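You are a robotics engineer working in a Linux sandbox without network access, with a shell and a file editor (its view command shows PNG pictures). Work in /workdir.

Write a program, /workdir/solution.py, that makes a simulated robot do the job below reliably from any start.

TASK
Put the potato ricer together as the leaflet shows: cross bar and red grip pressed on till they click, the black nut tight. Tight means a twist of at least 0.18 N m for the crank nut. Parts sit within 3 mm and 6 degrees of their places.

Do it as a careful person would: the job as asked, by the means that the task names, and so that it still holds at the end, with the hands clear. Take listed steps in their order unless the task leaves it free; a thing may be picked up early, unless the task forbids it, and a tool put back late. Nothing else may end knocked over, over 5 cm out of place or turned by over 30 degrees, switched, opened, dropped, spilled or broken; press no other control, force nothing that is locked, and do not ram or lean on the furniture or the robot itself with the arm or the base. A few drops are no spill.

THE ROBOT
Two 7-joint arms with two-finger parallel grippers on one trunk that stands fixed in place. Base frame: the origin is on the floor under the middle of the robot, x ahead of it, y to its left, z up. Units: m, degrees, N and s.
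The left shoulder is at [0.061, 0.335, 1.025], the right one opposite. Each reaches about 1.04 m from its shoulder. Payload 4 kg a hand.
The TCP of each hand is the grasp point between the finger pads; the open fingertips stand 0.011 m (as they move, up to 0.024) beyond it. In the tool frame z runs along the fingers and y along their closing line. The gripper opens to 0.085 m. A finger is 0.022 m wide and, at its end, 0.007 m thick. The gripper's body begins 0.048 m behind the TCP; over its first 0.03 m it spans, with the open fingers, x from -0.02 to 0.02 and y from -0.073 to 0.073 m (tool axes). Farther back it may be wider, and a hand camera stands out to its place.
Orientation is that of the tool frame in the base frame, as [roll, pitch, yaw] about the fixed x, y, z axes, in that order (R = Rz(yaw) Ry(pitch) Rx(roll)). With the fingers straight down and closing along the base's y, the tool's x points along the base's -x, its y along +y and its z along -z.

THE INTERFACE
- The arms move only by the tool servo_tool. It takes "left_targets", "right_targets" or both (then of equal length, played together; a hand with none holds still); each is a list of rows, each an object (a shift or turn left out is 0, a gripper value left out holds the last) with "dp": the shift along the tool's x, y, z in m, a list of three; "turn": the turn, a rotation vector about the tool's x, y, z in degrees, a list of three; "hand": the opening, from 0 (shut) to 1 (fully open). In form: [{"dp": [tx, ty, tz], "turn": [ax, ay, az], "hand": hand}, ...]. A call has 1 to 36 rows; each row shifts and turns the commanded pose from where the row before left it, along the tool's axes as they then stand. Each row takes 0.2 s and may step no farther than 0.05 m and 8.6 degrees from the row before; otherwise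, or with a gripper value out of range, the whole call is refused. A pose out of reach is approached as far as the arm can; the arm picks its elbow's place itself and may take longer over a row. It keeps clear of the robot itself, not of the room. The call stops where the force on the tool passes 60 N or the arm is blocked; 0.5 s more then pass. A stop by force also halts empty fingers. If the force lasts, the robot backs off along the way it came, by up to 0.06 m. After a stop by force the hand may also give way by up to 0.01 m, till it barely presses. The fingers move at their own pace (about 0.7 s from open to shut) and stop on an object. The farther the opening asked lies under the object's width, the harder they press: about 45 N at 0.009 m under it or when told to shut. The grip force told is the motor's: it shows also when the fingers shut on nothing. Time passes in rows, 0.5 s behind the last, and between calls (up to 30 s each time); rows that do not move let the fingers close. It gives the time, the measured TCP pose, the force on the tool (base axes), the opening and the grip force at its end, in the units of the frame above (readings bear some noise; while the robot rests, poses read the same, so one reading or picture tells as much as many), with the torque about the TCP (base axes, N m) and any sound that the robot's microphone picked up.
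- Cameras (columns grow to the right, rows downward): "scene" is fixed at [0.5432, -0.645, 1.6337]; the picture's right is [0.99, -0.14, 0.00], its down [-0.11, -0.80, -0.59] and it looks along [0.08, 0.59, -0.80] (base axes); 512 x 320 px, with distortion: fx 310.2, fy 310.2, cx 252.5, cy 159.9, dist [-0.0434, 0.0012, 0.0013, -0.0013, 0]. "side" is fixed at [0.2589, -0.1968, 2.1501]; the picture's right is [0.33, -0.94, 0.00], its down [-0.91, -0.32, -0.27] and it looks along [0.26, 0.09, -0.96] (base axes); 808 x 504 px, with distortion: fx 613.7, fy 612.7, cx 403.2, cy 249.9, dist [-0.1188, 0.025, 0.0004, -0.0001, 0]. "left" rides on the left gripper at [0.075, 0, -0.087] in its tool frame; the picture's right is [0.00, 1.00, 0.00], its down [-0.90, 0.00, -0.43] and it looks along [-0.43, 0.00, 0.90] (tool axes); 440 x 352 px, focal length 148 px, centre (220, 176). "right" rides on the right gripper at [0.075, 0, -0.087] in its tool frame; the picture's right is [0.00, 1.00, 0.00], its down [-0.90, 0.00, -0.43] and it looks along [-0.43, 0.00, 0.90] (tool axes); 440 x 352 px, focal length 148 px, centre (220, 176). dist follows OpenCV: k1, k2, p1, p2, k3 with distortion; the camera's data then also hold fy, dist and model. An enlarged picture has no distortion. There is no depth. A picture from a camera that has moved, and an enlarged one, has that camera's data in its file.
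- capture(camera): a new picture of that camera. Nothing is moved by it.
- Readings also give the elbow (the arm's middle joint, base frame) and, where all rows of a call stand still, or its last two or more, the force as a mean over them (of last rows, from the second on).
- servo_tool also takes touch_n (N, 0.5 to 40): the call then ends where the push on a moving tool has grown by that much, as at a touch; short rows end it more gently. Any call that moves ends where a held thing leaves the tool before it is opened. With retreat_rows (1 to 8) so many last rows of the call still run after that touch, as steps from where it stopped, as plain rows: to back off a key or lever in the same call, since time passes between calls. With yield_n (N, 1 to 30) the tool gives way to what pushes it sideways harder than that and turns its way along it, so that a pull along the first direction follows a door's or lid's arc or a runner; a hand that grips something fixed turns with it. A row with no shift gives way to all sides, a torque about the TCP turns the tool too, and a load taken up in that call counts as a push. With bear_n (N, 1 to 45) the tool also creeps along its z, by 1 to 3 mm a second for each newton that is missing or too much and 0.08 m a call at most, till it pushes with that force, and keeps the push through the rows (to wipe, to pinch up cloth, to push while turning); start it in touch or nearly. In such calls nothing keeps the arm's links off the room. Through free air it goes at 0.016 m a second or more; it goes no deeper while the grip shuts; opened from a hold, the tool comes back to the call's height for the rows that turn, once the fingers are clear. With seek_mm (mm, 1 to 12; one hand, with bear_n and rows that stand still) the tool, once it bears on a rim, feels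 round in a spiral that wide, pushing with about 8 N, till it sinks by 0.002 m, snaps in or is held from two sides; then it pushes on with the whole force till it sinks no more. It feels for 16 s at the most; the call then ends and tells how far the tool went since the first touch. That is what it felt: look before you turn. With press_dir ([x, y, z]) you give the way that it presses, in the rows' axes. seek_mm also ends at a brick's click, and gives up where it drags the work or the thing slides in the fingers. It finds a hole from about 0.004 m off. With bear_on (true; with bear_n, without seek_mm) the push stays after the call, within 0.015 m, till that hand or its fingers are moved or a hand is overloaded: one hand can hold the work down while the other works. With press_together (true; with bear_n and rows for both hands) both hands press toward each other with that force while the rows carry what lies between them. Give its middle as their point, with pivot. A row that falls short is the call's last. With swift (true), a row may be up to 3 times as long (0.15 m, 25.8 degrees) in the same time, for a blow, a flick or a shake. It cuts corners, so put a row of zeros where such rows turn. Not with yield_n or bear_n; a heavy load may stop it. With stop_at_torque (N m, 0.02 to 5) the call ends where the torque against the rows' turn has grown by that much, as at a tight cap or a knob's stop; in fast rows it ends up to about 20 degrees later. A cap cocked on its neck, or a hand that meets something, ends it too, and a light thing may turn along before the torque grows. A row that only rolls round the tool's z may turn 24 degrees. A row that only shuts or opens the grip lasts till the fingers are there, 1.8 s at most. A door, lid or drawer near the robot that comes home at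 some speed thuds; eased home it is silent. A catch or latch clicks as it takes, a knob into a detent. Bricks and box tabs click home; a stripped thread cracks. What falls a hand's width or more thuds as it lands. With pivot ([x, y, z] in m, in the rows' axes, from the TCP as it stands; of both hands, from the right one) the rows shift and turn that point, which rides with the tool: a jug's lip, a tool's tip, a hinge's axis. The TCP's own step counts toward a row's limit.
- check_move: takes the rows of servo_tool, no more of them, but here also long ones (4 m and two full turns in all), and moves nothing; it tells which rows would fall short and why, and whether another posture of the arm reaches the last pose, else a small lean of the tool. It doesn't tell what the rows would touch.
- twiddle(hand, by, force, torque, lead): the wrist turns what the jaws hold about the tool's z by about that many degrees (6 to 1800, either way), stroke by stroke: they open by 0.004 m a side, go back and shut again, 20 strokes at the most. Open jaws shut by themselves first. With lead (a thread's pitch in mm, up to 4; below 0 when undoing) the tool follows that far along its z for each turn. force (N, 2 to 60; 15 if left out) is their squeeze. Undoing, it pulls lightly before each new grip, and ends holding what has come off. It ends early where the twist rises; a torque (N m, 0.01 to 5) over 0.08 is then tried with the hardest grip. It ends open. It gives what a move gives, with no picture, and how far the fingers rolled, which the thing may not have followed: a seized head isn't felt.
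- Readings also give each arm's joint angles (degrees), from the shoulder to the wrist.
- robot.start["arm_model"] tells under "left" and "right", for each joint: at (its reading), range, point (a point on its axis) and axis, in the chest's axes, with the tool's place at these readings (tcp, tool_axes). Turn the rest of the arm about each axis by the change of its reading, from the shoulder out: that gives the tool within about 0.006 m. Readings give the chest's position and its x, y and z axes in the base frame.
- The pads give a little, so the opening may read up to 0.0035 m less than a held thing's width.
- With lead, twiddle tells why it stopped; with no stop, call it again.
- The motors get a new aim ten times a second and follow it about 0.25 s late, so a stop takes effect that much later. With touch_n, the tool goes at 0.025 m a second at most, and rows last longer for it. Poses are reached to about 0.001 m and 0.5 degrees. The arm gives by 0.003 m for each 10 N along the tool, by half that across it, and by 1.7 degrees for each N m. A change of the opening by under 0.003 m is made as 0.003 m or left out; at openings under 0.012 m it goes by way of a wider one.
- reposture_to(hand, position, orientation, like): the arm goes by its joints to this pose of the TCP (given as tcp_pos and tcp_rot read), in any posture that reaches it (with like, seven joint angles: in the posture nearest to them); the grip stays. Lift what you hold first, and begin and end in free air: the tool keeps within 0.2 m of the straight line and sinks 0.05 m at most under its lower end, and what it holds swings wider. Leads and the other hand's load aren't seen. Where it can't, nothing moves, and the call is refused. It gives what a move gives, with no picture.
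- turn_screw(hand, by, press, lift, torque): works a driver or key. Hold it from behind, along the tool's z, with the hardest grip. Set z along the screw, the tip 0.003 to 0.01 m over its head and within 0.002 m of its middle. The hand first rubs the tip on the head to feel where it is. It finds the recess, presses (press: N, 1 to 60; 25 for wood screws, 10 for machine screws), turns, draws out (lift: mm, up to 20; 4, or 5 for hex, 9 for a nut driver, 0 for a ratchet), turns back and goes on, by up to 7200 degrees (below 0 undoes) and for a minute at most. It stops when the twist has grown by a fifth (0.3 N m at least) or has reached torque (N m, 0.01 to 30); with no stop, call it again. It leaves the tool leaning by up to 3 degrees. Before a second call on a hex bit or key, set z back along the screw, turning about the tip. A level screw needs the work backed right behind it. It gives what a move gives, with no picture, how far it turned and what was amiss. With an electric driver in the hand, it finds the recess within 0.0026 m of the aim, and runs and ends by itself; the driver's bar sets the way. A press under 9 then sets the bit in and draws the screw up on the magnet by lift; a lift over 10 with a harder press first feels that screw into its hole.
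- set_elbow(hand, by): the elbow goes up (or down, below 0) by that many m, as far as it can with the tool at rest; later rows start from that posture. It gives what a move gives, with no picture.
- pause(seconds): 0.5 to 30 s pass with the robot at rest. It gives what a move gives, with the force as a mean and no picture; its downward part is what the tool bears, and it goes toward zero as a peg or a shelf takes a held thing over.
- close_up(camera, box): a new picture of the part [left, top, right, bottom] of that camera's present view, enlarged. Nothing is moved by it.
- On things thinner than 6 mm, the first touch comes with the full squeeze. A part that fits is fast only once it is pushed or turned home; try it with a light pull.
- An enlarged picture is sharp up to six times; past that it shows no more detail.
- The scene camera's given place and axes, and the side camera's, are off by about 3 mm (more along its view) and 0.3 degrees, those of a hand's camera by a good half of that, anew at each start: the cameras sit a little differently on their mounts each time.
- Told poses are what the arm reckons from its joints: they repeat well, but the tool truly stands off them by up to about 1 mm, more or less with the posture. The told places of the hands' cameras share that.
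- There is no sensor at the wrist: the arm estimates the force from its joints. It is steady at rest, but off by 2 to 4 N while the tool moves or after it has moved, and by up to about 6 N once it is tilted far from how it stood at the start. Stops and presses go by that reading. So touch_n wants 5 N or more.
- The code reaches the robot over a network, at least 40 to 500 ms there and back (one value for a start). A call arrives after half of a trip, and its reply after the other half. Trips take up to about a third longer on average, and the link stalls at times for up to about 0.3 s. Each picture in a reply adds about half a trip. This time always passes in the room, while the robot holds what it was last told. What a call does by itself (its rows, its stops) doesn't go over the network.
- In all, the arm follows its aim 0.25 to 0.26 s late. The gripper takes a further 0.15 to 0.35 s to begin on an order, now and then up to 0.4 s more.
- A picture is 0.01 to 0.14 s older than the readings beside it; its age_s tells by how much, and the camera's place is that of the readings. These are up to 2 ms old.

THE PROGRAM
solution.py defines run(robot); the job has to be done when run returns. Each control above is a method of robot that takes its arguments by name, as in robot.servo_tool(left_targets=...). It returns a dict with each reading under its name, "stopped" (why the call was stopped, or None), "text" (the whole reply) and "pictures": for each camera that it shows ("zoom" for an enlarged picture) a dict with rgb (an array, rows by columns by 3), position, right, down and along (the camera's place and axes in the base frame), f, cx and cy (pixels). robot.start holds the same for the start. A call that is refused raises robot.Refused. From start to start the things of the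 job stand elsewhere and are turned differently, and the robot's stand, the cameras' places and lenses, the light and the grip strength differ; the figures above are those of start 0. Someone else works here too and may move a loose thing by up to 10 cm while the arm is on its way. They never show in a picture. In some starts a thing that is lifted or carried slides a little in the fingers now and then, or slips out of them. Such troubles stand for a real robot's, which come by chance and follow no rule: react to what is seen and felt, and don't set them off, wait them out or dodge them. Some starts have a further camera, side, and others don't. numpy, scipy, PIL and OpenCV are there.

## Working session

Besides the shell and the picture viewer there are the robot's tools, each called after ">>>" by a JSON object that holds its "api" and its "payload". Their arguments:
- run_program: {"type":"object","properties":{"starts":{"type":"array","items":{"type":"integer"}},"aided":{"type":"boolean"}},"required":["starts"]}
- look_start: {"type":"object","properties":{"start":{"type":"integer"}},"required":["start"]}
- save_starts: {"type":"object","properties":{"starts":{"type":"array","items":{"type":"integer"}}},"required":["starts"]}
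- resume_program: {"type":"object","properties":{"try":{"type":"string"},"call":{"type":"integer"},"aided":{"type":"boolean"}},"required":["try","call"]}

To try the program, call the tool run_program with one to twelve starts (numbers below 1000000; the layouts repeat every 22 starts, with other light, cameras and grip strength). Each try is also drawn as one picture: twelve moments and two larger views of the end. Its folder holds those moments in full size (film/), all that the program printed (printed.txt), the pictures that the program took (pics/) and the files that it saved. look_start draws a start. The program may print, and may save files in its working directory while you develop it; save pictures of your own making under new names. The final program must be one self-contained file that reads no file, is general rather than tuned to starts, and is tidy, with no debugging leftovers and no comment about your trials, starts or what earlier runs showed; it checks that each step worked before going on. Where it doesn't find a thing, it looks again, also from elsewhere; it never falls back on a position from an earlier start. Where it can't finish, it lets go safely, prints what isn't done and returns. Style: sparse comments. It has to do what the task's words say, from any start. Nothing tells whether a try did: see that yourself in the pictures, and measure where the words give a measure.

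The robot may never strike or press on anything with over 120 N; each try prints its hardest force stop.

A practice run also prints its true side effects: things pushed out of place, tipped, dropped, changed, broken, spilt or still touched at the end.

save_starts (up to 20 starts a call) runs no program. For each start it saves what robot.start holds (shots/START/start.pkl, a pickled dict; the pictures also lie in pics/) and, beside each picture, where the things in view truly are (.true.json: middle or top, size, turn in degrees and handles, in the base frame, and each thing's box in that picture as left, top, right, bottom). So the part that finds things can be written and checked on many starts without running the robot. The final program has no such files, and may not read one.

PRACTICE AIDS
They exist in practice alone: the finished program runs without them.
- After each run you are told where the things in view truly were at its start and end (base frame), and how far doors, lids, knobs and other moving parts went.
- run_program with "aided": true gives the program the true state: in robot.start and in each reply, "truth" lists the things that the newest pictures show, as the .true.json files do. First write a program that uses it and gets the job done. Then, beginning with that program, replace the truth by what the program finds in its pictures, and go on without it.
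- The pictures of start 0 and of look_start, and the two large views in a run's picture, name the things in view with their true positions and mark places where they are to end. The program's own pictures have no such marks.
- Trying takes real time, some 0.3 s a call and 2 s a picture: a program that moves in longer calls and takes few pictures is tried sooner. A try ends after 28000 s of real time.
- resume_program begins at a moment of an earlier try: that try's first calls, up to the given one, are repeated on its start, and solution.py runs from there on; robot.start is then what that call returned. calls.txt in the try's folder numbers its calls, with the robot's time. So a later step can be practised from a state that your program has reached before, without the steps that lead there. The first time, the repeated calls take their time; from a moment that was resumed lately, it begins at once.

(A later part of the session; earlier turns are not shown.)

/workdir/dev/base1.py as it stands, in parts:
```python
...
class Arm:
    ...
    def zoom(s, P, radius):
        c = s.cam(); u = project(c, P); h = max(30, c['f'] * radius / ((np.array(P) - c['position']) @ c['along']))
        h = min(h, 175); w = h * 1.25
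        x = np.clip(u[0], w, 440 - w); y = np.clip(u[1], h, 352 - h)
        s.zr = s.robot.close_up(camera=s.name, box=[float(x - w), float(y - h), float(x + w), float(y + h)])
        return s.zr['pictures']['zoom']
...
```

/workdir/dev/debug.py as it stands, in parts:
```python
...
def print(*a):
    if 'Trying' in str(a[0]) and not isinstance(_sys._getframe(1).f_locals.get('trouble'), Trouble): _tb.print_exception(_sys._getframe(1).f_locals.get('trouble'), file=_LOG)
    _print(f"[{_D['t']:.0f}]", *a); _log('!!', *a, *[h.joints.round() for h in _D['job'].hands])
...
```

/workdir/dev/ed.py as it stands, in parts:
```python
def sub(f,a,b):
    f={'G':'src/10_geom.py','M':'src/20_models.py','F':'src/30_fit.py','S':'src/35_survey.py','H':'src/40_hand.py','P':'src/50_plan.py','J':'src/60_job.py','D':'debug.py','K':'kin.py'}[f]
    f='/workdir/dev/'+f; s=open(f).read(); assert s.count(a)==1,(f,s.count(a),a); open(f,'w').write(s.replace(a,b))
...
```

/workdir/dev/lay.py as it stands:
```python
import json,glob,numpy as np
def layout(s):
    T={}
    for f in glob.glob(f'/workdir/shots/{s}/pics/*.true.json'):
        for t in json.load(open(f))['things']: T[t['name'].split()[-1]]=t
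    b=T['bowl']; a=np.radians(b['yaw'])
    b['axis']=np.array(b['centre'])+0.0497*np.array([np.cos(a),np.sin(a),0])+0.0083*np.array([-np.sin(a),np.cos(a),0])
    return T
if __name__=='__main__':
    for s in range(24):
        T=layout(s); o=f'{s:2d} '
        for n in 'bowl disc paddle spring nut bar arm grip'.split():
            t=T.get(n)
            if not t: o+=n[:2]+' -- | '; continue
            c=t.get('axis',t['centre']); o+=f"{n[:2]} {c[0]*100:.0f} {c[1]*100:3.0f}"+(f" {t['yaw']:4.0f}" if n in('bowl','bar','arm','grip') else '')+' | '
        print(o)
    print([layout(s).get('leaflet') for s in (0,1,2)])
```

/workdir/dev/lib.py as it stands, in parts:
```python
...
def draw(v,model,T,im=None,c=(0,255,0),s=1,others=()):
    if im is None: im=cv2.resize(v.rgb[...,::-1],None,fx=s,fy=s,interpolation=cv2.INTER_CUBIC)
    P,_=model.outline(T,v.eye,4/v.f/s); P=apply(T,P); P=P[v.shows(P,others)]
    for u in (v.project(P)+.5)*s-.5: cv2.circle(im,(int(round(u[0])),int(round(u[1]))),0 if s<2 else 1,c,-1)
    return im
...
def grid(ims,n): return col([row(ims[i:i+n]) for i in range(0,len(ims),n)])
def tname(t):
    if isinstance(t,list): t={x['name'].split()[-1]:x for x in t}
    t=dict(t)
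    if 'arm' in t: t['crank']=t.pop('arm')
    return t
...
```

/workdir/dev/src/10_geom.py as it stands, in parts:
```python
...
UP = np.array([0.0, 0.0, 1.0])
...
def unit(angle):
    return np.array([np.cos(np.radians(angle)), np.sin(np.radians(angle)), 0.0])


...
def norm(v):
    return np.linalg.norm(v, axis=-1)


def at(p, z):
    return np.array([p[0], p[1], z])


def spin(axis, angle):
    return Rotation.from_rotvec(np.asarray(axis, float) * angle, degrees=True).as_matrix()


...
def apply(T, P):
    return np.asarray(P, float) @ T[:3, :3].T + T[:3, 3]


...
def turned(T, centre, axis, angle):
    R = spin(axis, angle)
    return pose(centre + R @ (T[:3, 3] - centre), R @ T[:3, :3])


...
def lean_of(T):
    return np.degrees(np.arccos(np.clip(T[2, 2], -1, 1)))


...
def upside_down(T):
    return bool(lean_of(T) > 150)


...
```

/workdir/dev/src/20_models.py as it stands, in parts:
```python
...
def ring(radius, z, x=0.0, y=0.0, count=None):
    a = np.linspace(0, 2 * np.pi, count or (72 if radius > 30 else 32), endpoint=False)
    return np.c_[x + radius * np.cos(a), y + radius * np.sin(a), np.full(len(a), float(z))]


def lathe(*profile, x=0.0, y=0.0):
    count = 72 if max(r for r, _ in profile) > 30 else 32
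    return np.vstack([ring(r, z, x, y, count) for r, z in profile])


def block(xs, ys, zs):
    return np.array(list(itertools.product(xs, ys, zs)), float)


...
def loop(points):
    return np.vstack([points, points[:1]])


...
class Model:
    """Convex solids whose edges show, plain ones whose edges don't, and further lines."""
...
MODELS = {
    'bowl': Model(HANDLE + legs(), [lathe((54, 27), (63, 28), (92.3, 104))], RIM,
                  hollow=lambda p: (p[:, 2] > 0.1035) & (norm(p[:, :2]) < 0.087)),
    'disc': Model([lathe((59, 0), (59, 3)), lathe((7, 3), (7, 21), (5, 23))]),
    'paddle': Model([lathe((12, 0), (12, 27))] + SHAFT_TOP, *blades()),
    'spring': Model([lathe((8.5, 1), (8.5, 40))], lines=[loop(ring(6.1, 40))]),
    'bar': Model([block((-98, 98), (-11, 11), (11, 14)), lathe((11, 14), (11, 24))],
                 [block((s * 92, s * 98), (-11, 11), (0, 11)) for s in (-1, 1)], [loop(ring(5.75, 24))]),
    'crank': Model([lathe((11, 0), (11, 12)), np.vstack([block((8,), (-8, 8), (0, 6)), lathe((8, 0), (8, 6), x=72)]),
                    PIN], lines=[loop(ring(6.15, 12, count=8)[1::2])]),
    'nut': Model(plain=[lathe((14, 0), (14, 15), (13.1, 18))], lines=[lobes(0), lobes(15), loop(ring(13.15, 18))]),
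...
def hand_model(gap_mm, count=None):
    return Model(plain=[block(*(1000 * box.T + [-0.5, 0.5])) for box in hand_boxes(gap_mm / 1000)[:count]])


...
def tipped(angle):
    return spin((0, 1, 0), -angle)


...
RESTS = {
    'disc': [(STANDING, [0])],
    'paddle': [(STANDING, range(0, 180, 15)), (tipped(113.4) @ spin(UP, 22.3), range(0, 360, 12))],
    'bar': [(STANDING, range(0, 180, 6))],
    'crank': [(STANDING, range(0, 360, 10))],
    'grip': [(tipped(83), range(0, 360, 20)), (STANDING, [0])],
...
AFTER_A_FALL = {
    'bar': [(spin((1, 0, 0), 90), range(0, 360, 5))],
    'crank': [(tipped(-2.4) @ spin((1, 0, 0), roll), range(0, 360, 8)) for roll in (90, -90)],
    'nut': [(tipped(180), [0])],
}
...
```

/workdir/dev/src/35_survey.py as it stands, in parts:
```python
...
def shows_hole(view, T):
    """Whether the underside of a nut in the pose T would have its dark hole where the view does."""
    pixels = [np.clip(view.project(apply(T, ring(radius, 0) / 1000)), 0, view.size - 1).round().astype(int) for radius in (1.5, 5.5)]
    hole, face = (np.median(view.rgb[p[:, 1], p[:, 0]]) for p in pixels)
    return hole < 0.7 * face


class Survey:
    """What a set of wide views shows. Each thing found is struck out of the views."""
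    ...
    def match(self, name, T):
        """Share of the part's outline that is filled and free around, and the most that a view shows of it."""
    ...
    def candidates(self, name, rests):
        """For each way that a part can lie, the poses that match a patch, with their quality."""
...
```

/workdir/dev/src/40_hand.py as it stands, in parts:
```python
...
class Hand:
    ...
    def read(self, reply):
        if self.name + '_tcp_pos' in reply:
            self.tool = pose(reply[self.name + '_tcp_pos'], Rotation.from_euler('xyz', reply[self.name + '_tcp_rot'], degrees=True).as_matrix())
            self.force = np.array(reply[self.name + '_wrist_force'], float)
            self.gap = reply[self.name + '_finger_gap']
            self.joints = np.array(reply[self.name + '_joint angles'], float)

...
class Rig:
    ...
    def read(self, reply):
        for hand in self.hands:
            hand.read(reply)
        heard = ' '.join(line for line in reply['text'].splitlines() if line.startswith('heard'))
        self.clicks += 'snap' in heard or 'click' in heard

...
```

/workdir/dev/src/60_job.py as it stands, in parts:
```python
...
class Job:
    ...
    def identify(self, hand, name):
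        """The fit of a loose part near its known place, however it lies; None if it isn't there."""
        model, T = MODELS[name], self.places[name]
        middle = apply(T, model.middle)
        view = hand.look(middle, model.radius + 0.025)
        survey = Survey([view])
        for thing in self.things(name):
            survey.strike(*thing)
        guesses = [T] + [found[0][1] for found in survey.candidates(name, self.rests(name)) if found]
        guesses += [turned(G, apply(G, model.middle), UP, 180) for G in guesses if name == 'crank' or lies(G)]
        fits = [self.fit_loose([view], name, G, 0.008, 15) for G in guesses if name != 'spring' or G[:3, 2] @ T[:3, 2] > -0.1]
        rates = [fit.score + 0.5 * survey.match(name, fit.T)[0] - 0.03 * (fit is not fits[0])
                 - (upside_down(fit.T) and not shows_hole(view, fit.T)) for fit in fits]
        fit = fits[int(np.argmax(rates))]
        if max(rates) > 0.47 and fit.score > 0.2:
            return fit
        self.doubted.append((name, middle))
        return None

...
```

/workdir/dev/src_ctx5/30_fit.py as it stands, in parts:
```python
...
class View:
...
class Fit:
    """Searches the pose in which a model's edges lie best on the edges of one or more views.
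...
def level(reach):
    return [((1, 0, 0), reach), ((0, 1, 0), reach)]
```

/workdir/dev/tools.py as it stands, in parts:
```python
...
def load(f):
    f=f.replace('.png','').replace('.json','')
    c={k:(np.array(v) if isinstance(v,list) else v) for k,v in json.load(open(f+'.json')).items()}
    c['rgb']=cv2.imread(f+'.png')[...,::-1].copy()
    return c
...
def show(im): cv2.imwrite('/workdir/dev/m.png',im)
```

```bash
cd /workdir && cat dev/debug.py dev/lib.py dev/kin.py dev/t_id.py; sed -n 130,158p runs/047_start103/calls.txt | tr '\n' ';'
```

```text
# ======== debug wrapper (not in the final program)
import time as _time, pickle as _pickle, sys as _sys, traceback as _tb
np.set_printoptions(precision=4, suppress=True, linewidth=200)
_D = dict(t=0, truth={}, n=0, calls=0, fits=[], depth=0)
_LOG = open('log.txt', 'w', buffering=1)
def _log(*a): _LOG.write(' '.join(str(x) for x in (f"[{_D['t']:.0f}|{_D['calls']}]", *a)).replace('np.float64', '') + '\n')
_print = print
def print(*a):
    if 'Trying' in str(a[0]) and not isinstance(_sys._getframe(1).f_locals.get('trouble'), Trouble): _tb.print_exception(_sys._getframe(1).f_locals.get('trouble'), file=_LOG)
    _print(f"[{_D['t']:.0f}]", *a); _log('!!', *a, *[h.joints.round() for h in _D['job'].hands])
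def _tp(n):
    t = _D['truth'].get({'crank': 'arm'}.get(n, n))
    if not t: return None
    c = np.array(t['centre']); y = t['yaw']
    if n == 'bowl': c = c + 0.0497 * unit(y) + 0.009 * unit(y + 90)
    return c, y, t['tilt'], t['foot_top_z']
def _err(n, T):
    t = _tp(n)
    if not t: return ''
    m = T[:3, 3] if n == 'bowl' else apply(T, MODELS[n].middle)
    return f"err {((m - t[0]) * 1000).round(1)[:2 if n == 'bowl' else 3]} yaw {wrap(yaw_of(T) - t[1]):.1f} tilt {lean_of(T):.1f}/{t[2]} z {t[3]}"
_read = Rig.read
def _r(self, reply):
    _read(self, reply); _D['t'] = reply.get('time_s', _D['t'])
    for t in reply.get('truth') or []: _D['truth'][t['name'].split()[-1]] = t
    for h in self.hands:
        if h.name + '_ft_torque' in reply: h.torque = reply[h.name + '_ft_torque']
    extra = [l for l in reply['text'].splitlines() if l.startswith(('heard', 'the left tool went', 'the right tool went'))]
    extra += [l[:150] for l in reply['text'].splitlines() if 'out of reach' in l]
    if reply['stopped'] and 'as much as was asked' not in reply['stopped']: extra.append(reply['stopped'][:110])
    if extra: _log('   *', ' | '.join(extra))
Rig.read = _r
_finit = Fit.__init__
def _f(self, views, model, T, *a, **k):
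    _finit(self, views, model, T, *a, **k); _D['fits'].append(self)
Fit.__init__ = _f
def _shot(tag, fit):
    ims = []
    for v in fit.views:
        im = np.ascontiguousarray(v.rgb[..., ::-1]).copy()
        P = apply(fit.T, fit.model.outline(fit.T, v.eye, 5 / v.f)[0]); P = P[v.shows(P, fit.others)]
        for u in v.project(P): cv2.circle(im, (int(round(u[0])), int(round(u[1]))), 0, (0, 255, 0), -1)
        cv2.putText(im, f"{_D['t']:.0f} {tag} {fit.score:.2f}", (3, 340), 0, 0.5, (0, 0, 255), 1); ims.append(im)
    _D['n'] += 1
    cv2.imwrite(f"dbg_{_D['n']:03d}_{tag}.jpg", np.hstack(ims[:2]))
    _pickle.dump(dict(views=[dict(rgb=v.rgb, position=v.eye, right=v.axes[0], down=v.axes[1], along=v.axes[2], f=v.f, cx=v.centre[0] + .5, cy=v.centre[1] + .5) for v in fit.views[:2]],
                      T=fit.T, start=fit.start, score=fit.score, truth=dict(_D['truth']), hands=[(h.tool, h.gap, h.held) for h in _D['job'].hands], places=dict(_D['job'].places), fitted=list(_D['job'].fitted)), open(f"dbg_{_D['n']:03d}_{tag}.pkl", 'wb'))
def _wrap(cls, name, after=None, before=None):
    if not hasattr(cls, name): return
    f = getattr(cls, name)
    def g(self, *a, **k):
        n0 = len(_D['fits']); _D['depth'] += 1
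        if before: before(self, *a, **k)
        try:
            r = f(self, *a, **k)
            if after: after(self, r, _D['fits'][n0:], *a, **k)
            return r
        except Trouble:
            if len(_D['fits']) > n0 and name in ('inspect', 'sight', 'over_nut', 'track_bowl', 'verify'): _shot('FAIL' + name, _D['fits'][-1]); _log('fail', name, [round(x.score, 2) for x in _D['fits'][n0:]][-6:])
            raise
        finally:
            _D['depth'] -= 1
            if not _D['depth']: _D['fits'].clear()
    setattr(cls, name, g)
def _ang(T): return tool_angles(T[:3, :3], 0).round()
def _a_insp(s, r, F, hand, name, *a):
    f = F[-1]; _shot('insp_' + name, f); _log('  inspect', name, round(f.score, 2), f'seen {f.seen:.2f}', _err(name, r))
def _a_bowl(s, r, F, hand):
    _log(f'  bowl moved {r[0] * 1000:.1f} score {F[0].score:.2f}', _err('bowl', s.places['bowl']))
    if F[0].score < .35: _shot('bowl', F[0])
def _a_sight(s, r, F, hand, name, *a):
    u = s.target(name)[1]; _shot('sight_' + name, F[-1]); _log('  sight', u, f'{F[-1].score:.2f} seen {F[-1].seen:.2f} d', ((F[-1].T - F[-1].start)[:2, 3] * 1000).round(1), _err(u, s.places[u]))
def _a_held(s, r, F, hand, G):
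    n = hand.held[0]; _shot('held_' + n, F[-1]); D = r[0] @ inverse(hand.held[1]); m = apply(hand.held[1], MODELS[n].middle)
    _log('  held', n, f'{F[-1].score:.2f} gain {r[1]:.2f} gap {hand.gap} d', ((apply(D, m) - m) * 1000).round(1), f'rot {np.degrees(np.arcsin(D[0, 2])):.1f} | nominal', _err(n, hand.tool @ hand.held[1]))
def _a_plan(s, r, F, T, *a):
    m = r[0]; _log('plan', s.name, m.hand.name, f'cost {m.cost:.1f}', 'FINAL' if r[1] else 'stage', m.grasp.tool[:3, 3].round(3), _ang(m.grasp.tool), '->', m.goal[:3, 3].round(3), _ang(m.goal @ inverse(T) @ m.grasp.tool), 'slide', m.slide[:2].round(2))
def _a_feel(s, r, F, shift, force=7):
    if s.held or r: _log(f'   feel {r} f', s.force.round(1), f'h {((s.tool @ s.held[1])[2, 3] - PARTS[s.held[0]].seat) * 1000:.1f}' if s.held else s.tool[:3, 3])
def _a_bear(s, r, F, force, *a, **k):
    _log(f'   bear {force} {k} f', s.force.round(1), f'h {((s.tool @ s.held[1])[2, 3] - PARTS[s.held[0]].seat) * 1000:.1f}' if s.held else s.tool[:3, 3])
def _a_move(s, r, F, *poses, gap=None, within=0.002):
    if within < 0.0008: _log('   aligned', ((s.tool - poses[-1])[:3, 3] * 1000).round(2), f'{s.miss(poses[-1])[1]:.2f}deg')
def _a_interp(s, r, F, views):
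    if _D['t'] > 20: _log('truth', {n: (t['centre'], t['yaw'], t['tilt']) for n, t in _D['truth'].items() if n not in s.fitted and n not in ('leaflet', 'bowl')})
    _log('survey', len(views), {n: (s.places[n][:2, 3].round(3).tolist(), round(yaw_of(s.places[n])), round(lean_of(s.places[n]))) for n in r if n not in s.fitted})
def _rel():
    n, c = _tp('nut'), _tp('crank')
    return f"nut-crank {wrap(n[1] - c[1]):.0f} crank {c[1]:.0f} nz {n[3][0]}" if n and c else ''
def _b_grasp(s, hand): _D['free'] = s.rig.other(hand).force
def _a_swing(s, r, F, hand, heading, tilt, pace=8.0, press=0):
    if press: _D["pf"] = hand.force
    if hand.gap < .033 and 'free' in _D and s.wound >= RUN_DOWN and 'grip' not in s.fitted:
        o = s.rig.other(hand); d = o.force - _D['free']; tw = d @ unit(bearing(o.tool[:3, 3] - s.places['nut'][:3, 3]) - 80) * .072
        _log(f'   swing w{s.wound:.0f} {hand.aim[3]:.0f} t{tilt} twist {tw:.2f}', d.round(1), 'tq', round(hand.torque[2], 2), 'f', hand.force.round(1), _yaws())
def _a_stroke(s, r, F, hand, stop, *a): _D['twist'] = r[-1]; _log(f'  stroke wound {s.wound:.0f}', np.round(r, 2), 'post after', (stop.force - _D['free']).round(1), _D.pop('pf', ''), _yaws())
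_wrap(Job, 'grasp_nut', None, _b_grasp); _wrap(Job, 'stroke', _a_stroke)
def _a_crank(s, r, F, view):
    r = r[0]; k = next(i for i, f in enumerate(F) if f.T is r); _shot('crank', F[k - 1]); _log('  crank', f'{F[k - 1].score:.2f} {F[k].score:.2f} ends', sorted([round(f.score, 2) for f in F[::2]])[::-1][:4], _err('crank', r))
_wrap(Job, 'crank_from', _a_crank)
def _a_nut(s, r, F, hand):
    F = [f for f in F if f.model is MODELS['nut']]
    _shot('nut', F[-1]); _log('  nut', hand.name, f'{F[-1].score:.2f}', _err('nut', s.places['nut']), 'crank', round(yaw_of(s.places['crank']), 1), _err('crank', s.places['crank']))
def _a_ident(s, r, F, hand, name):
    F = [f for f in F if len(f.others)]
    _log('  ident', hand.name, name, sorted([round(f.score, 2) for f in F])[::-1][:4], (f'{r.score:.2f} seen {r.seen:.2f} ' + _err(name, r.T)) if r else 'NO')
    if not r or r.views[0].eye[2] > 1.1: _shot(('ident_' if r else 'NOident_') + name, r or F[0])
_wrap(Job, 'identify', _a_ident)
_wrap(Job, 'inspect', _a_insp); _wrap(Job, 'track_bowl', _a_bowl); _wrap(Job, 'sight', _a_sight); _wrap(Job, 'held_pose', _a_held)
_wrap(Planner, 'plan', _a_plan); _wrap(Hand, 'feel', _a_feel); _wrap(Hand, 'bear', _a_bear); _wrap(Hand, 'move', _a_move)
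_wrap(Job, 'interpret', _a_interp); _wrap(Job, 'swing', _a_swing); _wrap(Job, 'over_nut', _a_nut)
_wrap(Job, 'turning_pair', lambda s, r, F, *a: _log('pair', r[0].name, round(r[1])))
_wrap(Hand, 'restore_posture', lambda s, r, F: np.abs(_D['j'] - s.joints).max() > 1 and _log('  * repostured', s.name, _D['j'].round(), s.joints.round(), s.miss(s.home)), lambda s: _D.update(j=s.joints))
_wrap(Hand, 'calibrate', lambda s, r, F: _log('calib', s.name, round(F[0].score, 2), (s.mount * 1000).round(1)))
_wrap(Hand, 'can', lambda s, r, F, *a: r or _log('   cannot', s.name, a[0][-1][:3, 3], _ang(a[0][-1])))
class _Proxy:
    def __init__(s, robot, start): s.r, s.start, s.Refused = robot, start, robot.Refused
    def __getattr__(s, n):
        def call(**k):
            _D['calls'] += 1; return getattr(s.r, n)(**k)
        return call
def _snap(job, name, action):
    _D['step'] = _D.get('step', -1) + 1
    keep = ('mount', 'lens_axes', 'aim', 'shoulder', 'tool', 'gap', 'joints', 'force')
    st = dict(step=_D['step'], calls=_D['calls'], start=job.rig.robot.start, clicks=job.rig.clicks, hands=[{k: getattr(h, k) for k in keep} for h in job.hands],
              job={k: v for k, v in vars(job).items() if k in ('places', 'fitted', 'wound', 'clicks_before', 'doubted')},
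              leaflet=job.leaflet and (job.leaflet[0].corners, job.leaflet[1]), table=job.table_room and job.table_room.__self__.table)
    _pickle.dump(st, open(f"state_{_D['step']}_{_D['calls']}.pkl", 'wb')); _log('STEP', _D['step'], name)
_wrap(Job, 'attempt', None, _snap)
def _yaws():
    p, c, n, b = (_tp(k) for k in ('paddle', 'crank', 'nut', 'bowl'))
    return f"c-p {wrap(c[1] - p[1], 180):.0f} n-p {wrap(n[1] - p[1]):.0f} c-b {wrap(c[1] - b[1]):.0f} n {n[0][:2]} {n[3][0]} tilt {c[2]}" if p and c and n else ''
def run(robot):
    st = RESUME and _pickle.load(open(RESUME, 'rb'))
    fresh = st and 'step' not in st
    job = _D['job'] = Job(_Proxy(robot, st if fresh else st['start'] if st else robot.start))
    if fresh:
        st = None; job.rig.read(robot.pause(seconds=0.5))
        for h in job.hands: h.sync()
    if st:
        for h, v in zip(job.hands, st['hands']): vars(h).update(v)
        vars(job).update(st['job']); job.rig.clicks = st['clicks']; _D.update(calls=st['calls'], step=st['step'] - 1)
        job.leaflet = st['leaflet'] and (Model(plain=[st['leaflet'][0] * 1000]), st['leaflet'][1])
        sv = Survey.__new__(Survey); sv.table = st['table']; job.table_room = sv.inside
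        job.begin = lambda: None
    job.steps = lambda f=job.steps: f()[st['step'] if st else 0:STOP_AFTER or None]
    if 'experiment' in globals(): experiment(job)
    try: job.run()
    except Exception: _tb.print_exc(file=_sys.stdout); _tb.print_exc(file=_LOG)
    print(_yaws(), 'clicks', job.rig.clicks, 'twist', round(_D.get('twist', 0), 2), 'cpu', round(_time.process_time()))
import glob,sys,pickle,json,time
for f in sorted(glob.glob('/workdir/dev/src/*.py')): exec(compile(open(f).read(),f,'exec'))
np.set_printoptions(precision=4, suppress=True, linewidth=170)
sys.path.insert(0,'/workdir/dev')
from tools import load,row,col,show
from lay import layout
def draw(v,model,T,im=None,c=(0,255,0),s=1,others=()):
    if im is None: im=cv2.resize(v.rgb[...,::-1],None,fx=s,fy=s,interpolation=cv2.INTER_CUBIC)
    P,_=model.outline(T,v.eye,4/v.f/s); P=apply(T,P); P=P[v.shows(P,others)]
    for u in (v.project(P)+.5)*s-.5: cv2.circle(im,(int(round(u[0])),int(round(u[1]))),0 if s<2 else 1,c,-1)
    return im
def label(im,t,y=12): cv2.putText(im,t,(3,y),0,0.42,(0,0,255),1); return im
def grid(ims,n): return col([row(ims[i:i+n]) for i in range(0,len(ims),n)])
def tname(t):
    if isinstance(t,list): t={x['name'].split()[-1]:x for x in t}
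    t=dict(t)
    if 'arm' in t: t['crank']=t.pop('arm')
    return t
def tpose(n,t):
    c=np.array(t['centre']); y=t['yaw']; z=t['foot_top_z'][0]
    if n=='bowl': return upright(at(c+0.0497*unit(y)+0.0083*unit(y+90),TABLE),y)
    if n=='crank': return upright(at(c-0.0345*unit(y),z),y)
    if n=='grip' and t['tilt']>45:
        R=spin(UP,y)@spin([0,1,0],-t['tilt']); return pose(c-R[:,2]*0.0195,R)
    return upright(at(c,z),y)
"""kinematics-only run of the whole job: python kin.py [-v] [-m seed] layouts..."""
import lib; from lib import *
import copy,builtins
args=sys.argv[1:]; V='-v' in args; args=[a for a in args if a!='-v']
seed=None; LIE=[]
if '-m' in args: i=args.index('-m'); seed=int(args[i+1]); del args[i:i+2]
if '-l' in args: i=args.index('-l'); LIE=args[i+1].split(','); del args[i:i+2]
W={}
class FR:
    class Refused(Exception): pass
    def __init__(s,st): s.start=st
Hand.restore_posture=lambda s:None
class FFit:
    def __init__(s,views,model,T,*a,**k): s.T,s.score,s.seen=T,.6,1
lib.Fit=FFit
def servo(rig,a):
    job=W['job']
    for h in rig.hands:
        for r in a.get(h.name+'_targets',[]):
            W['t']+=.2*max(1,norm(np.array(r.get('dp',[0,0,0])))/.005 if 'touch_n' in a else 1)
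            T=h.tool@pose(r.get('dp',(0,0,0)),Rotation.from_rotvec(r.get('turn',(0,0,0)),degrees=True).as_matrix())
            assert norm(np.array(r.get('dp',[0,0,0])))<=(.15 if a.get('swift') else .05) and norm(np.array(r.get('turn',[0,0,0])))<=(25.8 if a.get('swift') else 8.6),r
            if 'touch_n' in a:
                stop=W.get('floor')
                if h.held and W['floor'] is not None and (T@h.held[1])[2,3]<W['floor']-1e-4 and T[2,3]<h.tool[2,3]-1e-4:
                    h.tool=shifted(T,(T-h.tool)[:3,3]/(T-h.tool)[2,3]*(W['floor']-(T@h.held[1])[2,3])); return 'touch'
            h.tool=T; L=norm(T[:3,3]-WRIST*T[:3,2]-h.shoulder); W['L']=max(W['L'],L)
            if 'hand' in r: h.gap=r['hand']*.085 or W.get('width',0); W['t']+=1
            if W['free']:
                W['room']=min(W['room'],(job.room(h,W['free'][h.name],T),W['step']))
    W['t']+=.8
    if 'bear_n' in a and a['bear_n']>20: rig.clicks+=1
Rig.servo=servo
Hand.can=lambda s,p:all(norm(T[:3,3]-WRIST*T[:3,2]-s.shoulder)<.733 for T in p)
Hand.calibrate=lambda s:True
class FV:
    def shows(s,p,o=()): return np.ones(len(p),bool)
Hand.picture=lambda s,b:FV()
def interpret(s,views):
    for n,T in W['P'].items():
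        if n not in s.places: s.places[n]=T
    s.leaflet,s.table_room=W['leaf'],lambda p:np.minimum(p[:,0]-.46,.62-np.abs(p[:,1])); return list(s.places)
Job.interpret=interpret
Job.inspect=lambda s,h,n,f:s.places[n]
Job.confirm=lambda s,n:True
Job.crank_from=lambda s,v:(s.places['crank'],.6)
Job.held_pose=lambda s,h,G:(G,0)
def wrapm(cls,name,pre,post=None):
    f=getattr(cls,name)
    def g(s,*a,**k):
        pre(s,*a,**k)
        try: r=f(s,*a,**k)
        finally:
            if post: post(s)
        return r
    setattr(cls,name,g)
def _take(s,n,m):
    W['width']=m.grasp.width; W['floor']=None; a=tool_angles(m.grasp.tool[:3,:3],0)
    W['o']+=f" {m.hand.name[0]}{a[1]:.0f}{'R' if abs(a[2])>3 else ''}:{m.cost:.0f}"+('s' if norm(m.slide) else '')
    if V: print(n,m.grasp.tool[:3,3],a.round(),m.goal[:3,3],tool_angles((m.goal@inverse(s.places[n])@m.grasp.tool)[:3,:3],0).round())
wrapm(Job,'take',_take,lambda s:W.update(width=0))
wrapm(Job,'insert',lambda s,h,g:W.update(floor=g[2,3]))
wrapm(Job,'set_down',lambda s,h,g:W.update(floor=g[2,3]))
wrapm(Job,'grasp_nut',lambda s,h:W.update(width=.029),lambda s:W.update(width=0))
wrapm(Job,'travel',lambda s,h,*a,**k:W.update(free={h.name:s.obstacles(h)}),lambda s:W.update(free=None))
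def _att(s,name,action): W['step']=name or getattr(action,'__name__','press'); W['o']+=f" |{W['step'][:2]}" if name else ''
wrapm(Job,'attempt',_att)
def _stroke(s,hand,stop,tilt,low,high,t,tw):
    if not s.__dict__.get('said'): W['o']+=f" [{hand.name[0]}{tilt} {high-low:.0f}]"; s.said=1
    s.swing(hand,high,tilt,23); s.swing(hand,low,tilt,16); s.wound+=999; return [.4]
Job.stroke=_stroke
lib.print=lambda *a:W.update(o=W['o']+('' if 'together' in a[0] else ' !!'+a[0][-45:]))
def setup(s):
    L=tname(layout(s%22)); P={n:tpose(n,t) for n,t in L.items()}
    P['grip']=upright(at(L['grip']['centre'],0),L['grip']['yaw'])@resting('grip',tipped(83))
    leaf=(Model(plain=[[(x, y, z) for x, z in ((-3, 0), (178, 272), (250, 0)) for y in (-200,200)]]),upright((max(.89,*[apply(T,MODELS[n].corners)[:,0].max()+.03 for n,T in P.items() if abs(T[1,3])<.22]),0,TABLE),0))
    rng=np.random.default_rng([seed or 0,s])
    for n in PARTS:
        if seed is None and n not in LIE: continue
        O=Obstacles([(MODELS[m],T) for m,T in P.items() if m!=n]+[leaf])
        for _ in range(40):
            c=apply(P[n],MODELS[n].middle); d=unit(rng.uniform(0,360))*rng.uniform(0,.1 if seed else .03)
            T=shifted(turned(P[n],c,UP,rng.uniform(-20,20)),d)
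            if n in LIE: T=upright(at(c+d,0),rng.uniform(0,360))@resting(n,(AFTER_A_FALL.get(n) or RESTS[n][1:])[rng.integers(2) if n=='crank' else 0][0])
            if O.part_room(n,T)>.015 and apply(T,MODELS[n].corners)[:,0].min()>.47 and norm((c+d-P['bowl'][:3,3])[:2])>.1 and min(norm((c+d)[:2]-[.06,y]) for y in(.335,-.335))<.84: P[n]=T; break
    return P,leaf
if __name__=='__main__':
  for s in [int(a) for a in args] or range(22):
    P,leaf=setup(s); t0=time.time()
    job=Job(FR(pickle.load(open(f'/workdir/shots/{s%22}/start.pkl','rb'))))
    W.update(job=job,P=P,leaf=leaf,o=f'{s:2d}',t=0,L=0,room=(1,''),free=None,floor=None,width=0)
    job.run()
    builtins.print(W['o'][:330],f"|| room {W['room'][0]*1000:.0f} {W['room'][1]} L{W['L']:.3f} t{W['t']:.0f} cpu{time.time()-t0:.0f}",flush=True)
from lib import *
import types
names=sys.argv[1].split(','); fallen=set(names) if len(sys.argv)>2 else set()
for name in names:
  fs=sorted(glob.glob(f'../runs/0[234]*/dbg_*ident_{name}.pkl')+glob.glob(f'../runs/0[234]*/dbg_*insp_{name}.pkl')+glob.glob(f'../runs/04*/dbg_*_x_{name}.pkl'))
  margins=[]
  for f in fs:
    d=pickle.load(open(f,'rb')); t=tname(d['truth']).get(name)
    if t and name=='spring' and t['tilt']>150: t['tilt']=0
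    if not t or name not in d['places']: continue
    v=View(d['views'][0]); h=min(d['hands'],key=lambda h:norm(h[0][:3,3]-v.eye)); v.blockers=[(hand_model(round(h[1]*1000),11),h[0])]
    j=Job.__new__(Job); j.places=dict(d['places']); j.hands=[]; j.leaflet=None; j.doubted=[]; j.rig=types.SimpleNamespace(fallen=fallen)
    hand=types.SimpleNamespace(look=lambda *a:v); F=[]
    def fl(*a,F=F): F.append(Job.fit_loose(j,*a)); return F[-1]
    j.fit_loose=fl; t0=time.time()
    fit=j.identify(hand,name); s=Survey([v]); [s.strike(*x) for x in j.things(name)]
    r=[(x.score+.5*s.match(name,x.T)[0]-(upside_down(x.T) and not shows_hole(v,x.T)),lean_of(x.T)) for x in F]
    good=max([a for a,l in r if abs(l-t['tilt'])<20],default=0); bad=max([a for a,l in r if abs(l-t['tilt'])>=20],default=0)
    e=norm((apply(fit.T,MODELS[name].middle)-t['centre'])[:2])*1000 if fit else -1
    margins.append(good-bad)
    if not fit or abs(lean_of(fit.T)-t['tilt'])>20 or good-bad<0.06 or t['tilt']>20: print(f[8:],f'eye {v.eye[2]:.2f} true {t["tilt"]} was {lean_of(d["places"][name]):.0f} ->',fit and round(lean_of(fit.T)),f'good {good:.2f} bad {bad:.2f} err {e:.1f} {time.time()-t0:.1f}s')
  print(name,len(margins),np.percentile(margins,[0,5,25,50]).round(2))
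130 167.4 s close_up;131 170.5 s close_up;132 171.6 s check_move;133 174.9 s servo_tool;134 175.0 s close_up;135 177.1 s close_up;136 178.1 s servo_tool;137 180.7 s servo_tool;138 181.6 s servo_tool;139 182.5 s servo_tool;140 184.0 s servo_tool;141 184.1 s close_up;142 185.2 s servo_tool;143 188.5 s servo_tool;144 188.6 s close_up;145 188.8 s close_up;146 189.1 s close_up;147 190.8 s servo_tool;148 191.6 s servo_tool;149 192.7 s servo_tool;150 193.6 s servo_tool;151 195.8 s servo_tool;152 199.8 s servo_tool;153 201.1 s servo_tool;154 218.4 s servo_tool;155 219.2 s servo_tool;156 220.0 s servo_tool;157 220.8 s servo_tool;158 222.3 s servo_tool;
```

```bash
cd /workdir && ls dev/x*.py dev/*.py | tr '\n' ' '; for f in $(ls -t dev/x*.py | head -3); do echo "== $f"; cat $f; done; sed -n 108,131p runs/047_start103/calls.txt | tr '\n' ';'; cat dev/ed.py; sed -n 283,291p dev/src/60_job.py
```

```text
dev/an.py dev/base0.py dev/base1.py dev/debug.py dev/e1.py dev/e10.py dev/e11.py dev/e12.py dev/e2.py dev/e3.py dev/e4.py dev/e5.py dev/e6.py dev/e7.py dev/e8.py dev/e9.py dev/e_tmp.py dev/ed.py dev/final_v1.py dev/k_dbg.py dev/kin.py dev/lay.py dev/lib.py dev/mont.py dev/moved.py dev/p1.py dev/sv.py dev/svset.py dev/svt.py dev/t1.py dev/t10.py dev/t2.py dev/t3.py dev/t4.py dev/t5.py dev/t6.py dev/t7.py dev/t8.py dev/t9.py dev/t_id.py dev/t_m.py dev/t_n.py dev/t_n2.py dev/t_n3.py dev/t_sp.py dev/t_sp2.py dev/tools.py dev/x1.py dev/x1.py dev/x2.py dev/x2.py dev/x3.py dev/x3.py dev/x4.py dev/x4.py dev/x5.py dev/x5.py dev/x6.py dev/x6.py == dev/x6.py
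def experiment(job):
    job.rig.fallen |= {'crank', 'nut', 'bar'}
    job.steps = lambda f=job.steps: f()[:6]
== dev/x5.py
def experiment(job):
    def run():
        job.begin(); job.survey('bowl'); out = []
        for name in ('nut', 'crank', 'bar'):
            c, yaw, tilt, z = _tp(name); _log(name, c, yaw, tilt, z)
            if tilt < 20: continue
            hand = job.hands[int(c[1] < 0)]
            for tl, h in ((22, 0.10), (10, 0.055)):
                tool = pose(at(c, TABLE + h), tool_axes(0, tl)); eye = apply(tool, hand.mount)
                job.travel(hand, hand.pulled_in(shifted(tool, at(c - eye, 0) * (1 if tl > 15 else 0.6))), 0.06)
                for r in (MODELS[name].radius + 0.025, 0.03):
                    v = hand.look(c, r); out.append(v.rgb)
                    f = Fit([v], MODELS[name], upright(at(c, TABLE)), level(.003)); _shot('x_' + name, f)
            job.park(hand)
    job.run = run
== dev/x4.py
def experiment(job):
    Job.target = lambda s, name: (RIM_MODEL, 'bowl')
    rng = np.random.default_rng(1)
    def drop(name):
        for _ in range(4):
            move, final = job.reach_for(name); hand = move.hand
            job.take(name, move)
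            if not final:
                job.set_down(hand, move.goal); continue
            here = hand.aimed(); p0 = _tp(name)[0]
            z = max(PARTS[name].entry + 0.012, 0.866) + PARTS[name].sag - (here @ hand.held[1])[2, 3]
            up = hand.pulled_in(shifted(here, z * UP))
            job.travel(hand, up)
            axis = job.places['bowl'][:3, 3]
            d = at(axis - up[:3, 3], 0); d /= norm(d)
            if norm((axis - up[:3, 3])[:2]) < 0.25: d = np.cross(UP, d) * np.sign(np.cross(UP, d) @ at(np.array([0.62, 0.33 * hand.side, 0]) - up[:3, 3], 0))
            job.travel(hand, hand.pulled_in(shifted(up, -0.045 * d)))
            course = hand.course([hand.pulled_in(shifted(up, 0.045 * d))], 0.03)
            rows = hand.rows(course); rows[0]['hand'] = (hand.gap + 0.012) / FULL_GAP
            hand.aim = course[-1]; hand.held = None
            hand.play(rows + [{}] * 4)
            job.park(hand); job.wide_views(hand)
            t = _tp(name); _log('DROPPED', name, 'from', round(z + .025, 3), 'moved', (t[0] - p0)[:2].round(3), 'tilt', t[2], 'z', t[3], 'yaw', t[1])
            return t[2]
    def run():
        job.begin(); alive = ['crank', 'bar', 'nut', 'disc', 'spring', 'paddle']
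        for r in range(3):
            for name in list(alive):
                try:
                    job.barred = []; job.survey(name); tilt = drop(name)
                    if tilt is None or tilt > 20 and name in ('crank', 'bar', 'disc') or tilt > 150: alive.remove(name)
                except Trouble as e:
                    _log('DROPPED trouble', name, e)
                    if 'slipped' not in str(e): alive.remove(name)
                    job.make_safe()
    job.run = run
108 145.3 s close_up;109 145.5 s close_up;110 145.7 s close_up;111 145.9 s close_up;112 147.6 s close_up;113 148.2 s check_move;114 151.6 s servo_tool;115 151.7 s close_up;116 152.4 s close_up;117 153.7 s servo_tool;118 154.5 s servo_tool;119 157.1 s servo_tool;120 158.0 s servo_tool;121 159.4 s servo_tool;122 159.5 s close_up;123 160.6 s servo_tool;124 162.6 s servo_tool;125 164.5 s servo_tool;126 166.7 s servo_tool;127 166.8 s close_up;128 167.0 s close_up;129 167.2 s close_up;130 167.4 s close_up;131 170.5 s close_up;def sub(f,a,b):
    f={'G':'src/10_geom.py','M':'src/20_models.py','F':'src/30_fit.py','S':'src/35_survey.py','H':'src/40_hand.py','P':'src/50_plan.py','J':'src/60_job.py','D':'debug.py','K':'kin.py'}[f]
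    f='/workdir/dev/'+f; s=open(f).read(); assert s.count(a)==1,(f,s.count(a),a); open(f,'w').write(s.replace(a,b))
def between(f,a,b,new):
    g={'G':'src/10_geom.py','M':'src/20_models.py','F':'src/30_fit.py','S':'src/35_survey.py','H':'src/40_hand.py','P':'src/50_plan.py','J':'src/60_job.py','D':'debug.py','K':'kin.py'}[f]
    s=open('/workdir/dev/'+g).read(); i=s.index(a); j=s.index(b,i); sub(f,s[i:j],new)
G,M,F,S,H,P,J,D,K='GMFSHPJDK'
        """Goes to a pose by the lowest route that is clear, and above all loose parts if it is long."""
        obstacles, here = self.obstacles(hand), hand.aimed()
        ends = [self.room(hand, obstacles, T, gap or 0) for T in (here, goal)]
        tops = [apply(T, MODELS[n].corners)[:, 2].max() for n, T in self.places.items()
                if n not in ('bowl', *self.fitted) and not (hand.held and hand.held[0] == n)]
        hang = (here[2, 3] - apply(here @ hand.held[1], MODELS[hand.held[0]].corners)[:, 2].min()) if hand.held else 0
        far = norm((goal - here)[:2, 3]) > 0.13
        lowest = max(tops + [TABLE]) + max(hang, 0.028) + 0.012 if far else 0
        routes, detours = [[goal]] if min(here[2, 3], goal[2, 3]) >= lowest else [], []
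```

>>> {"api": "save_starts", "payload": {"starts": [103]}}

```text
shots/103: start.pkl, pics/000_scene.true.json, pics/000_right.true.json, pics/000_left.true.json, pics/000_side.true.json
```

```bash
cd /workdir/dev && cp -r src src_ctx7 && cat > t_ud.py <<'E'
from lib import *
import json,os
def pic(f):
    d=json.load(open(f[:-4]+'.json')); d['rgb']=cv2.imread(f)[...,::-1].copy(); return d
P='../runs/047_start103/pics/'
print(open(P+'156_zoom.json').read()[:600])
E
python t_ud.py; cd ..; python - <<'E'
import re
for l in open('/workdir/runs/047_start103/calls.txt'):
    pass
import glob,os
print([os.path.basename(f)[:3] for f in sorted(glob.glob('/workdir/runs/047_start103/pics/*zoom.png'))][40:])
E
```

```text
{"position": [0.7069, 0.2226, 0.9061], "right": [-0.0794, -0.9969, -0.0006], "down": [-0.9611, 0.0763, 0.2654], "along": [-0.2645, 0.0217, -0.9642], "f": 215.5, "cx": 221.1, "cy": 199.2, "age_s": 0.037}
['130', '131', '134', '135', '142', '148', '149', '150', '151', '152', '156', '157', '164', '167', '168', '169', '187', '188', '189', '208', '209', '210', '223', '226', '233', '234', '235', '236', '237', '240', '241', '246', '250', '251', '252', '264', '265', '266', '278', '279', '280', '292', '294', '300', '301', '302', '303', '304', '308', '309', '314', '318', '319', '320', '325', '329', '335', '336', '337', '338', '339', '342', '343', '354', '358', '359', '360', '376', '377', '378', '391', '392', '393', '405', '407', '413', '414', '415', '416', '417', '420', '421', '428', '431', '432', '433', '447', '448', '449', '463', '464', '465', '475', '478', '485', '486', '487', '488', '489', '492', '493', '498', '502', '503', '504', '518', '519', '520', '532', '533', '534', '549', '551', '557', '558', '559', '560', '561', '564', '565', '571', '574', '575', '576',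 '590', '591', '592', '602', '603', '604', '613', '615', '623', '624', '625', '626', '627', '631', '632', '639', '643', '644', '645', '650']
```

```bash
cd /workdir/dev && cat > e_tmp.py <<'E'
from ed import *
sub(M,"""                 [block((s * 92, s * 98), (-11, 11), (0, 11)) for s in (-1, 1)], [loop(ring(5.75, 24))]),""",
"""                 [block((s * 92, s * 98), (-11, 11), (0, 11)) for s in (-1, 1)], [loop(ring(5.75, z)) for z in (11, 24)]),""")
sub(M,"""PIN], lines=[loop(ring(6.15, 12, count=8)[1::2])]),""","""PIN], lines=[loop(ring(6.15, z, count=8)[1::2]) for z in (0, 12)]),""")
sub(M,"""    'bar': [(spin((1, 0, 0), 90), range(0, 360, 5))],
    'crank': [(tipped(-2.4) @ spin((1, 0, 0), roll), range(0, 360, 8)) for roll in (90, -90)],""",
"""    'bar': [(spin((1, 0, 0), 90), range(0, 360, 5)), (tipped(180), range(0, 180, 6))],
    'crank': [(tipped(slope) @ spin((1, 0, 0), roll), range(0, 360, 8)) for slope, roll in ((-2.4, 90), (-2.4, -90), (11.3, 180))],""")
sub(J,"- (upside_down(fit.T) and not shows_hole(view, fit.T)) for fit in fits]","- (name == 'nut' and upside_down(fit.T) and not shows_hole(view, fit.T)) for fit in fits]")
E
python e_tmp.py; cat > t_ud.py <<'E'
from lib import *
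import json,os,types
def pic(f):
    d=json.load(open(f[:-4]+'.json')); d['rgb']=cv2.imread(f)[...,::-1].copy(); return d
P='../runs/047_start103/pics/'
ims=[]
for k in (134,152,156,237,240,304,308,339,342,417,420,489,492,561,564,627,631):
    v=View(pic(P+f'{k}_zoom.png'))
    tool_R=None
    s=Survey([v]); out=[]
    for c in s.candidates('bar',RESTS['bar']+AFTER_A_FALL['bar']):
        if c:
            f=Fit([v],MODELS['bar'],c[0][1],level(.008),[(UP,15)])
            out.append((round(lean_of(f.T)),round(f.score,2),round(s.match('bar',f.T)[0],2)))
            if k in(152,156): ims.append(draw(v,MODELS['bar'],f.T))
    print(k,v.eye[2],out)
show(grid(ims,3))
E
python t_ud.py
```

```text
134 0.9221 [(0, np.float64(0.64), np.float32(0.95)), (90, np.float64(0.43), np.float32(0.12)), (180, np.float64(0.72), np.float32(0.92))]
152 1.1894 [(0, np.float64(0.56), np.float32(0.93)), (90, np.float64(0.42), np.float32(-0.03)), (180, np.float64(0.66), np.float32(0.95))]
156 0.9061 [(0, np.float64(0.6), np.float32(0.95)), (90, np.float64(0.46), np.float32(0.18)), (180, np.float64(0.7), np.float32(0.95))]
237 1.1901 [(0, np.float64(0.61), np.float32(0.93)), (90, np.float64(0.43), np.float32(0.2)), (180, np.float64(0.75), np.float32(0.94))]
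240 0.9059 [(0, np.float64(0.62), np.float32(0.96)), (90, np.float64(0.41), np.float32(0.18)), (180, np.float64(0.72), np.float32(0.95))]
304 1.1889 [(0, np.float64(0.62), np.float32(0.92)), (90, np.float64(0.33), np.float32(0.59)), (180, np.float64(0.74), np.float32(0.94))]
308 0.9059 [(0, np.float64(0.62), np.float32(0.96)), (90, np.float64(0.42), np.float32(0.17)), (180, np.float64(0.71), np.float32(0.93))]
339 1.1893 [(0, np.float64(0.59), np.float32(0.92)), (90, np.float64(0.31), np.float32(0.55)), (180, np.float64(0.69), np.float32(0.94))]
342 0.9147 [(0, np.float64(0.61), np.float32(0.96)), (90, np.float64(0.55), np.float32(0.22)), (180, np.float64(0.78), np.float32(0.96))]
417 1.1898 [(0, np.float64(0.6), np.float32(0.93)), (90, np.float64(0.31), np.float32(0.56)), (180, np.float64(0.7), np.float32(0.94))]
420 0.9152 [(0, np.float64(0.62), np.float32(0.96)), (90, np.float64(0.5), np.float32(0.24)), (180, np.float64(0.79), np.float32(0.96))]
489 1.1899 [(0, np.float64(0.61), np.float32(0.92)), (90, np.float64(0.43), np.float32(0.21)), (180, np.float64(0.73), np.float32(0.95))]
492 0.906 [(0, np.float64(0.6), np.float32(0.93)), (90, np.float64(0.36), np.float32(0.22)), (180, np.float64(0.71), np.float32(0.93))]
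561 1.1888 [(0, np.float64(0.61), np.float32(0.92)), (90, np.float64(0.44), np.float32(0.21)), (180, np.float64(0.74), np.float32(0.95))]
564 0.9057 [(0, np.float64(0.61), np.float32(0.96)), (90, np.float64(0.4), np.float32(0.19)), (180, np.float64(0.71), np.float32(0.96))]
627 1.1899 [(0, np.float64(0.6), np.float32(0.93)), (90, np.float64(0.31), np.float32(0.56)), (180, np.float64(0.69), np.float32(0.94))]
631 0.9153 [(0, np.float64(0.62), np.float32(0.96)), (90, np.float64(0.53), np.float32(0.23)), (180, np.float64(0.78), np.float32(0.96))]
```

View /workdir/dev/m.png

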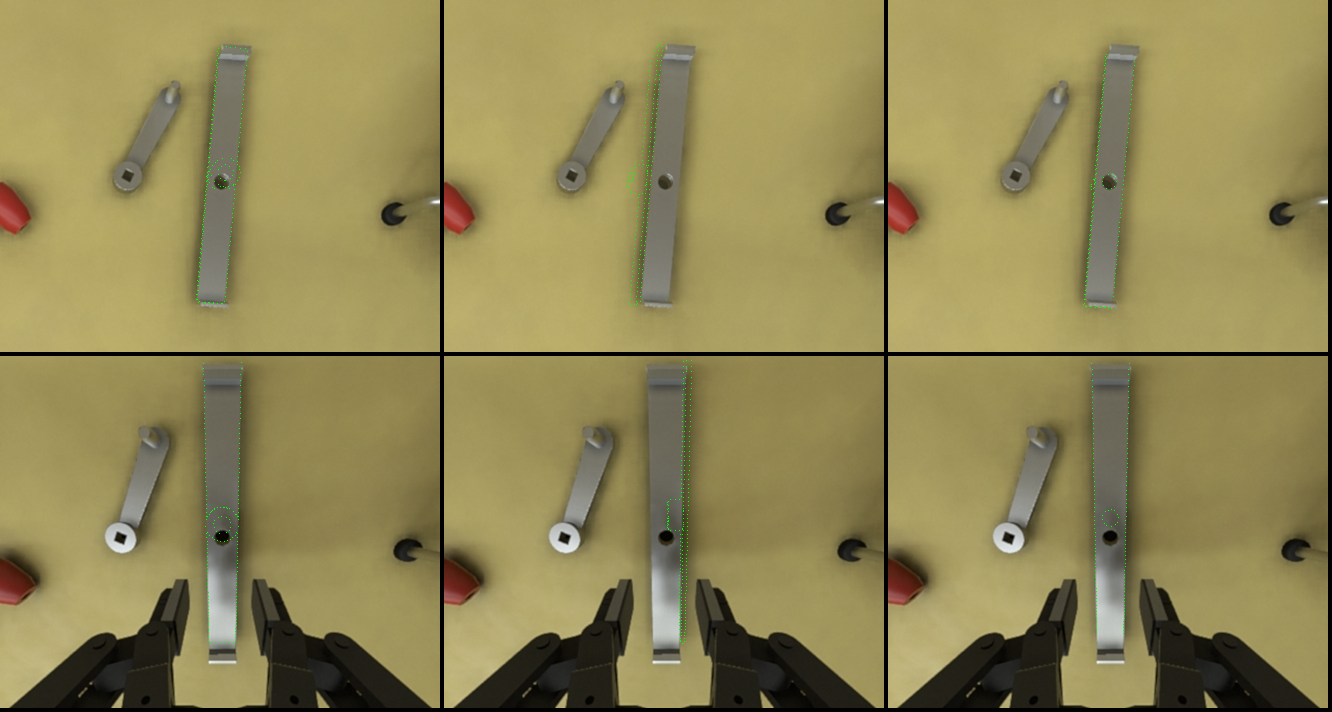

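```bash
cd /workdir/dev && cat > t_ud.py <<'E'
from lib import *
import json,os
def pic(f):
    d=json.load(open(f[:-4]+'.json')); d['rgb']=cv2.imread(f)[...,::-1].copy(); return d
P='../runs/047_start103/pics/'
def arc(r,z,a0,a1,x=0): return [at(r*unit(a)+[x,0,0],z) for a in np.linspace(a0,a1,12)]
TOP=Model(plain=[lathe((1,0),(1,1))],lines=[arc(11,24,-55,55),arc(11,24,125,235)])
HOOK=Model(plain=[lathe((1,0),(1,1))],lines=[[(s*x,-9,0),(s*x,9,0)] for s in(-1,1) for x in (92,)])
def stat(v,T):
    f=Fit([v],MODELS['bar'],T,level(.008),[(UP,15)])
    U=turned(f.T,apply(f.T,MODELS['bar'].middle),f.T[:3,0],180)
    g=Fit([v],MODELS['bar'],U,level(.008),[(UP,15)])
    return Fit([v],TOP,f.T,level(.0015)).score, Fit([v],HOOK,g.T,[(g.T[:3,0],.003)]).score
print('flipped')
for k in (152,156,237,240,304,308,339,342,417,420,489,492,561,564,627,631):
    v=View(pic(P+f'{k}_zoom.png')); s=Survey([v])
    T=next(s.candidates('bar',RESTS['bar']))[0][1]
    print(k,round(v.eye[2],2),np.round(stat(v,T),2),end='; ')
print('\nupright')
o=[]
for f in sorted(glob.glob('../runs/0[234]*/dbg_*ident_bar.pkl')+glob.glob('../runs/0[234]*/dbg_*insp_bar.pkl')):
    d=pickle.load(open(f,'rb')); t=tname(d['truth']).get('bar')
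    if not t or t['tilt']>5: continue
    v=View(d['views'][0]); h=min(d['hands'],key=lambda h:norm(h[0][:3,3]-v.eye)); v.blockers=[(hand_model(round(h[1]*1000),11),h[0])]
    o.append((v.eye[2],*stat(v,d['T'])))
o=np.array(o)
for m in (o[:,0]>1.1,o[:,0]<=1.1): print(m.sum(),np.percentile(o[m,1],[0,5,25,50]),np.percentile(o[m,2],[50,75,95,100]))
E
python t_ud.py
```

```text
flipped
152 1.19 [0.19 0.52]; 156 0.91 [0.2 0.5]; 237 1.19 [0.04 0.75]; 240 0.91 [0.11 0.76]; 304 1.19 [0.2  0.79]; 308 0.91 [0.13 0.69]; 339 1.19 [0.13 0.52]; 342 0.91 [0.07 0.57]; 417 1.19 [0.15 0.48]; 420 0.92 [0.08 0.67]; 489 1.19 [0.19 0.78]; 492 0.91 [0.16 0.68]; 561 1.19 [0.06 0.73]; 564 0.91 [0.12 0.75]; 627 1.19 [0.11 0.52]; 631 0.92 [0.09 0.53]; 
upright
44 [0.3222 0.3373 0.3805 0.4167] [0.3314 0.3825 0.4265 0.464 ]
65 [0.2437 0.2805 0.3758 0.4149] [0.4537 0.5466 0.7936 0.8675]
```

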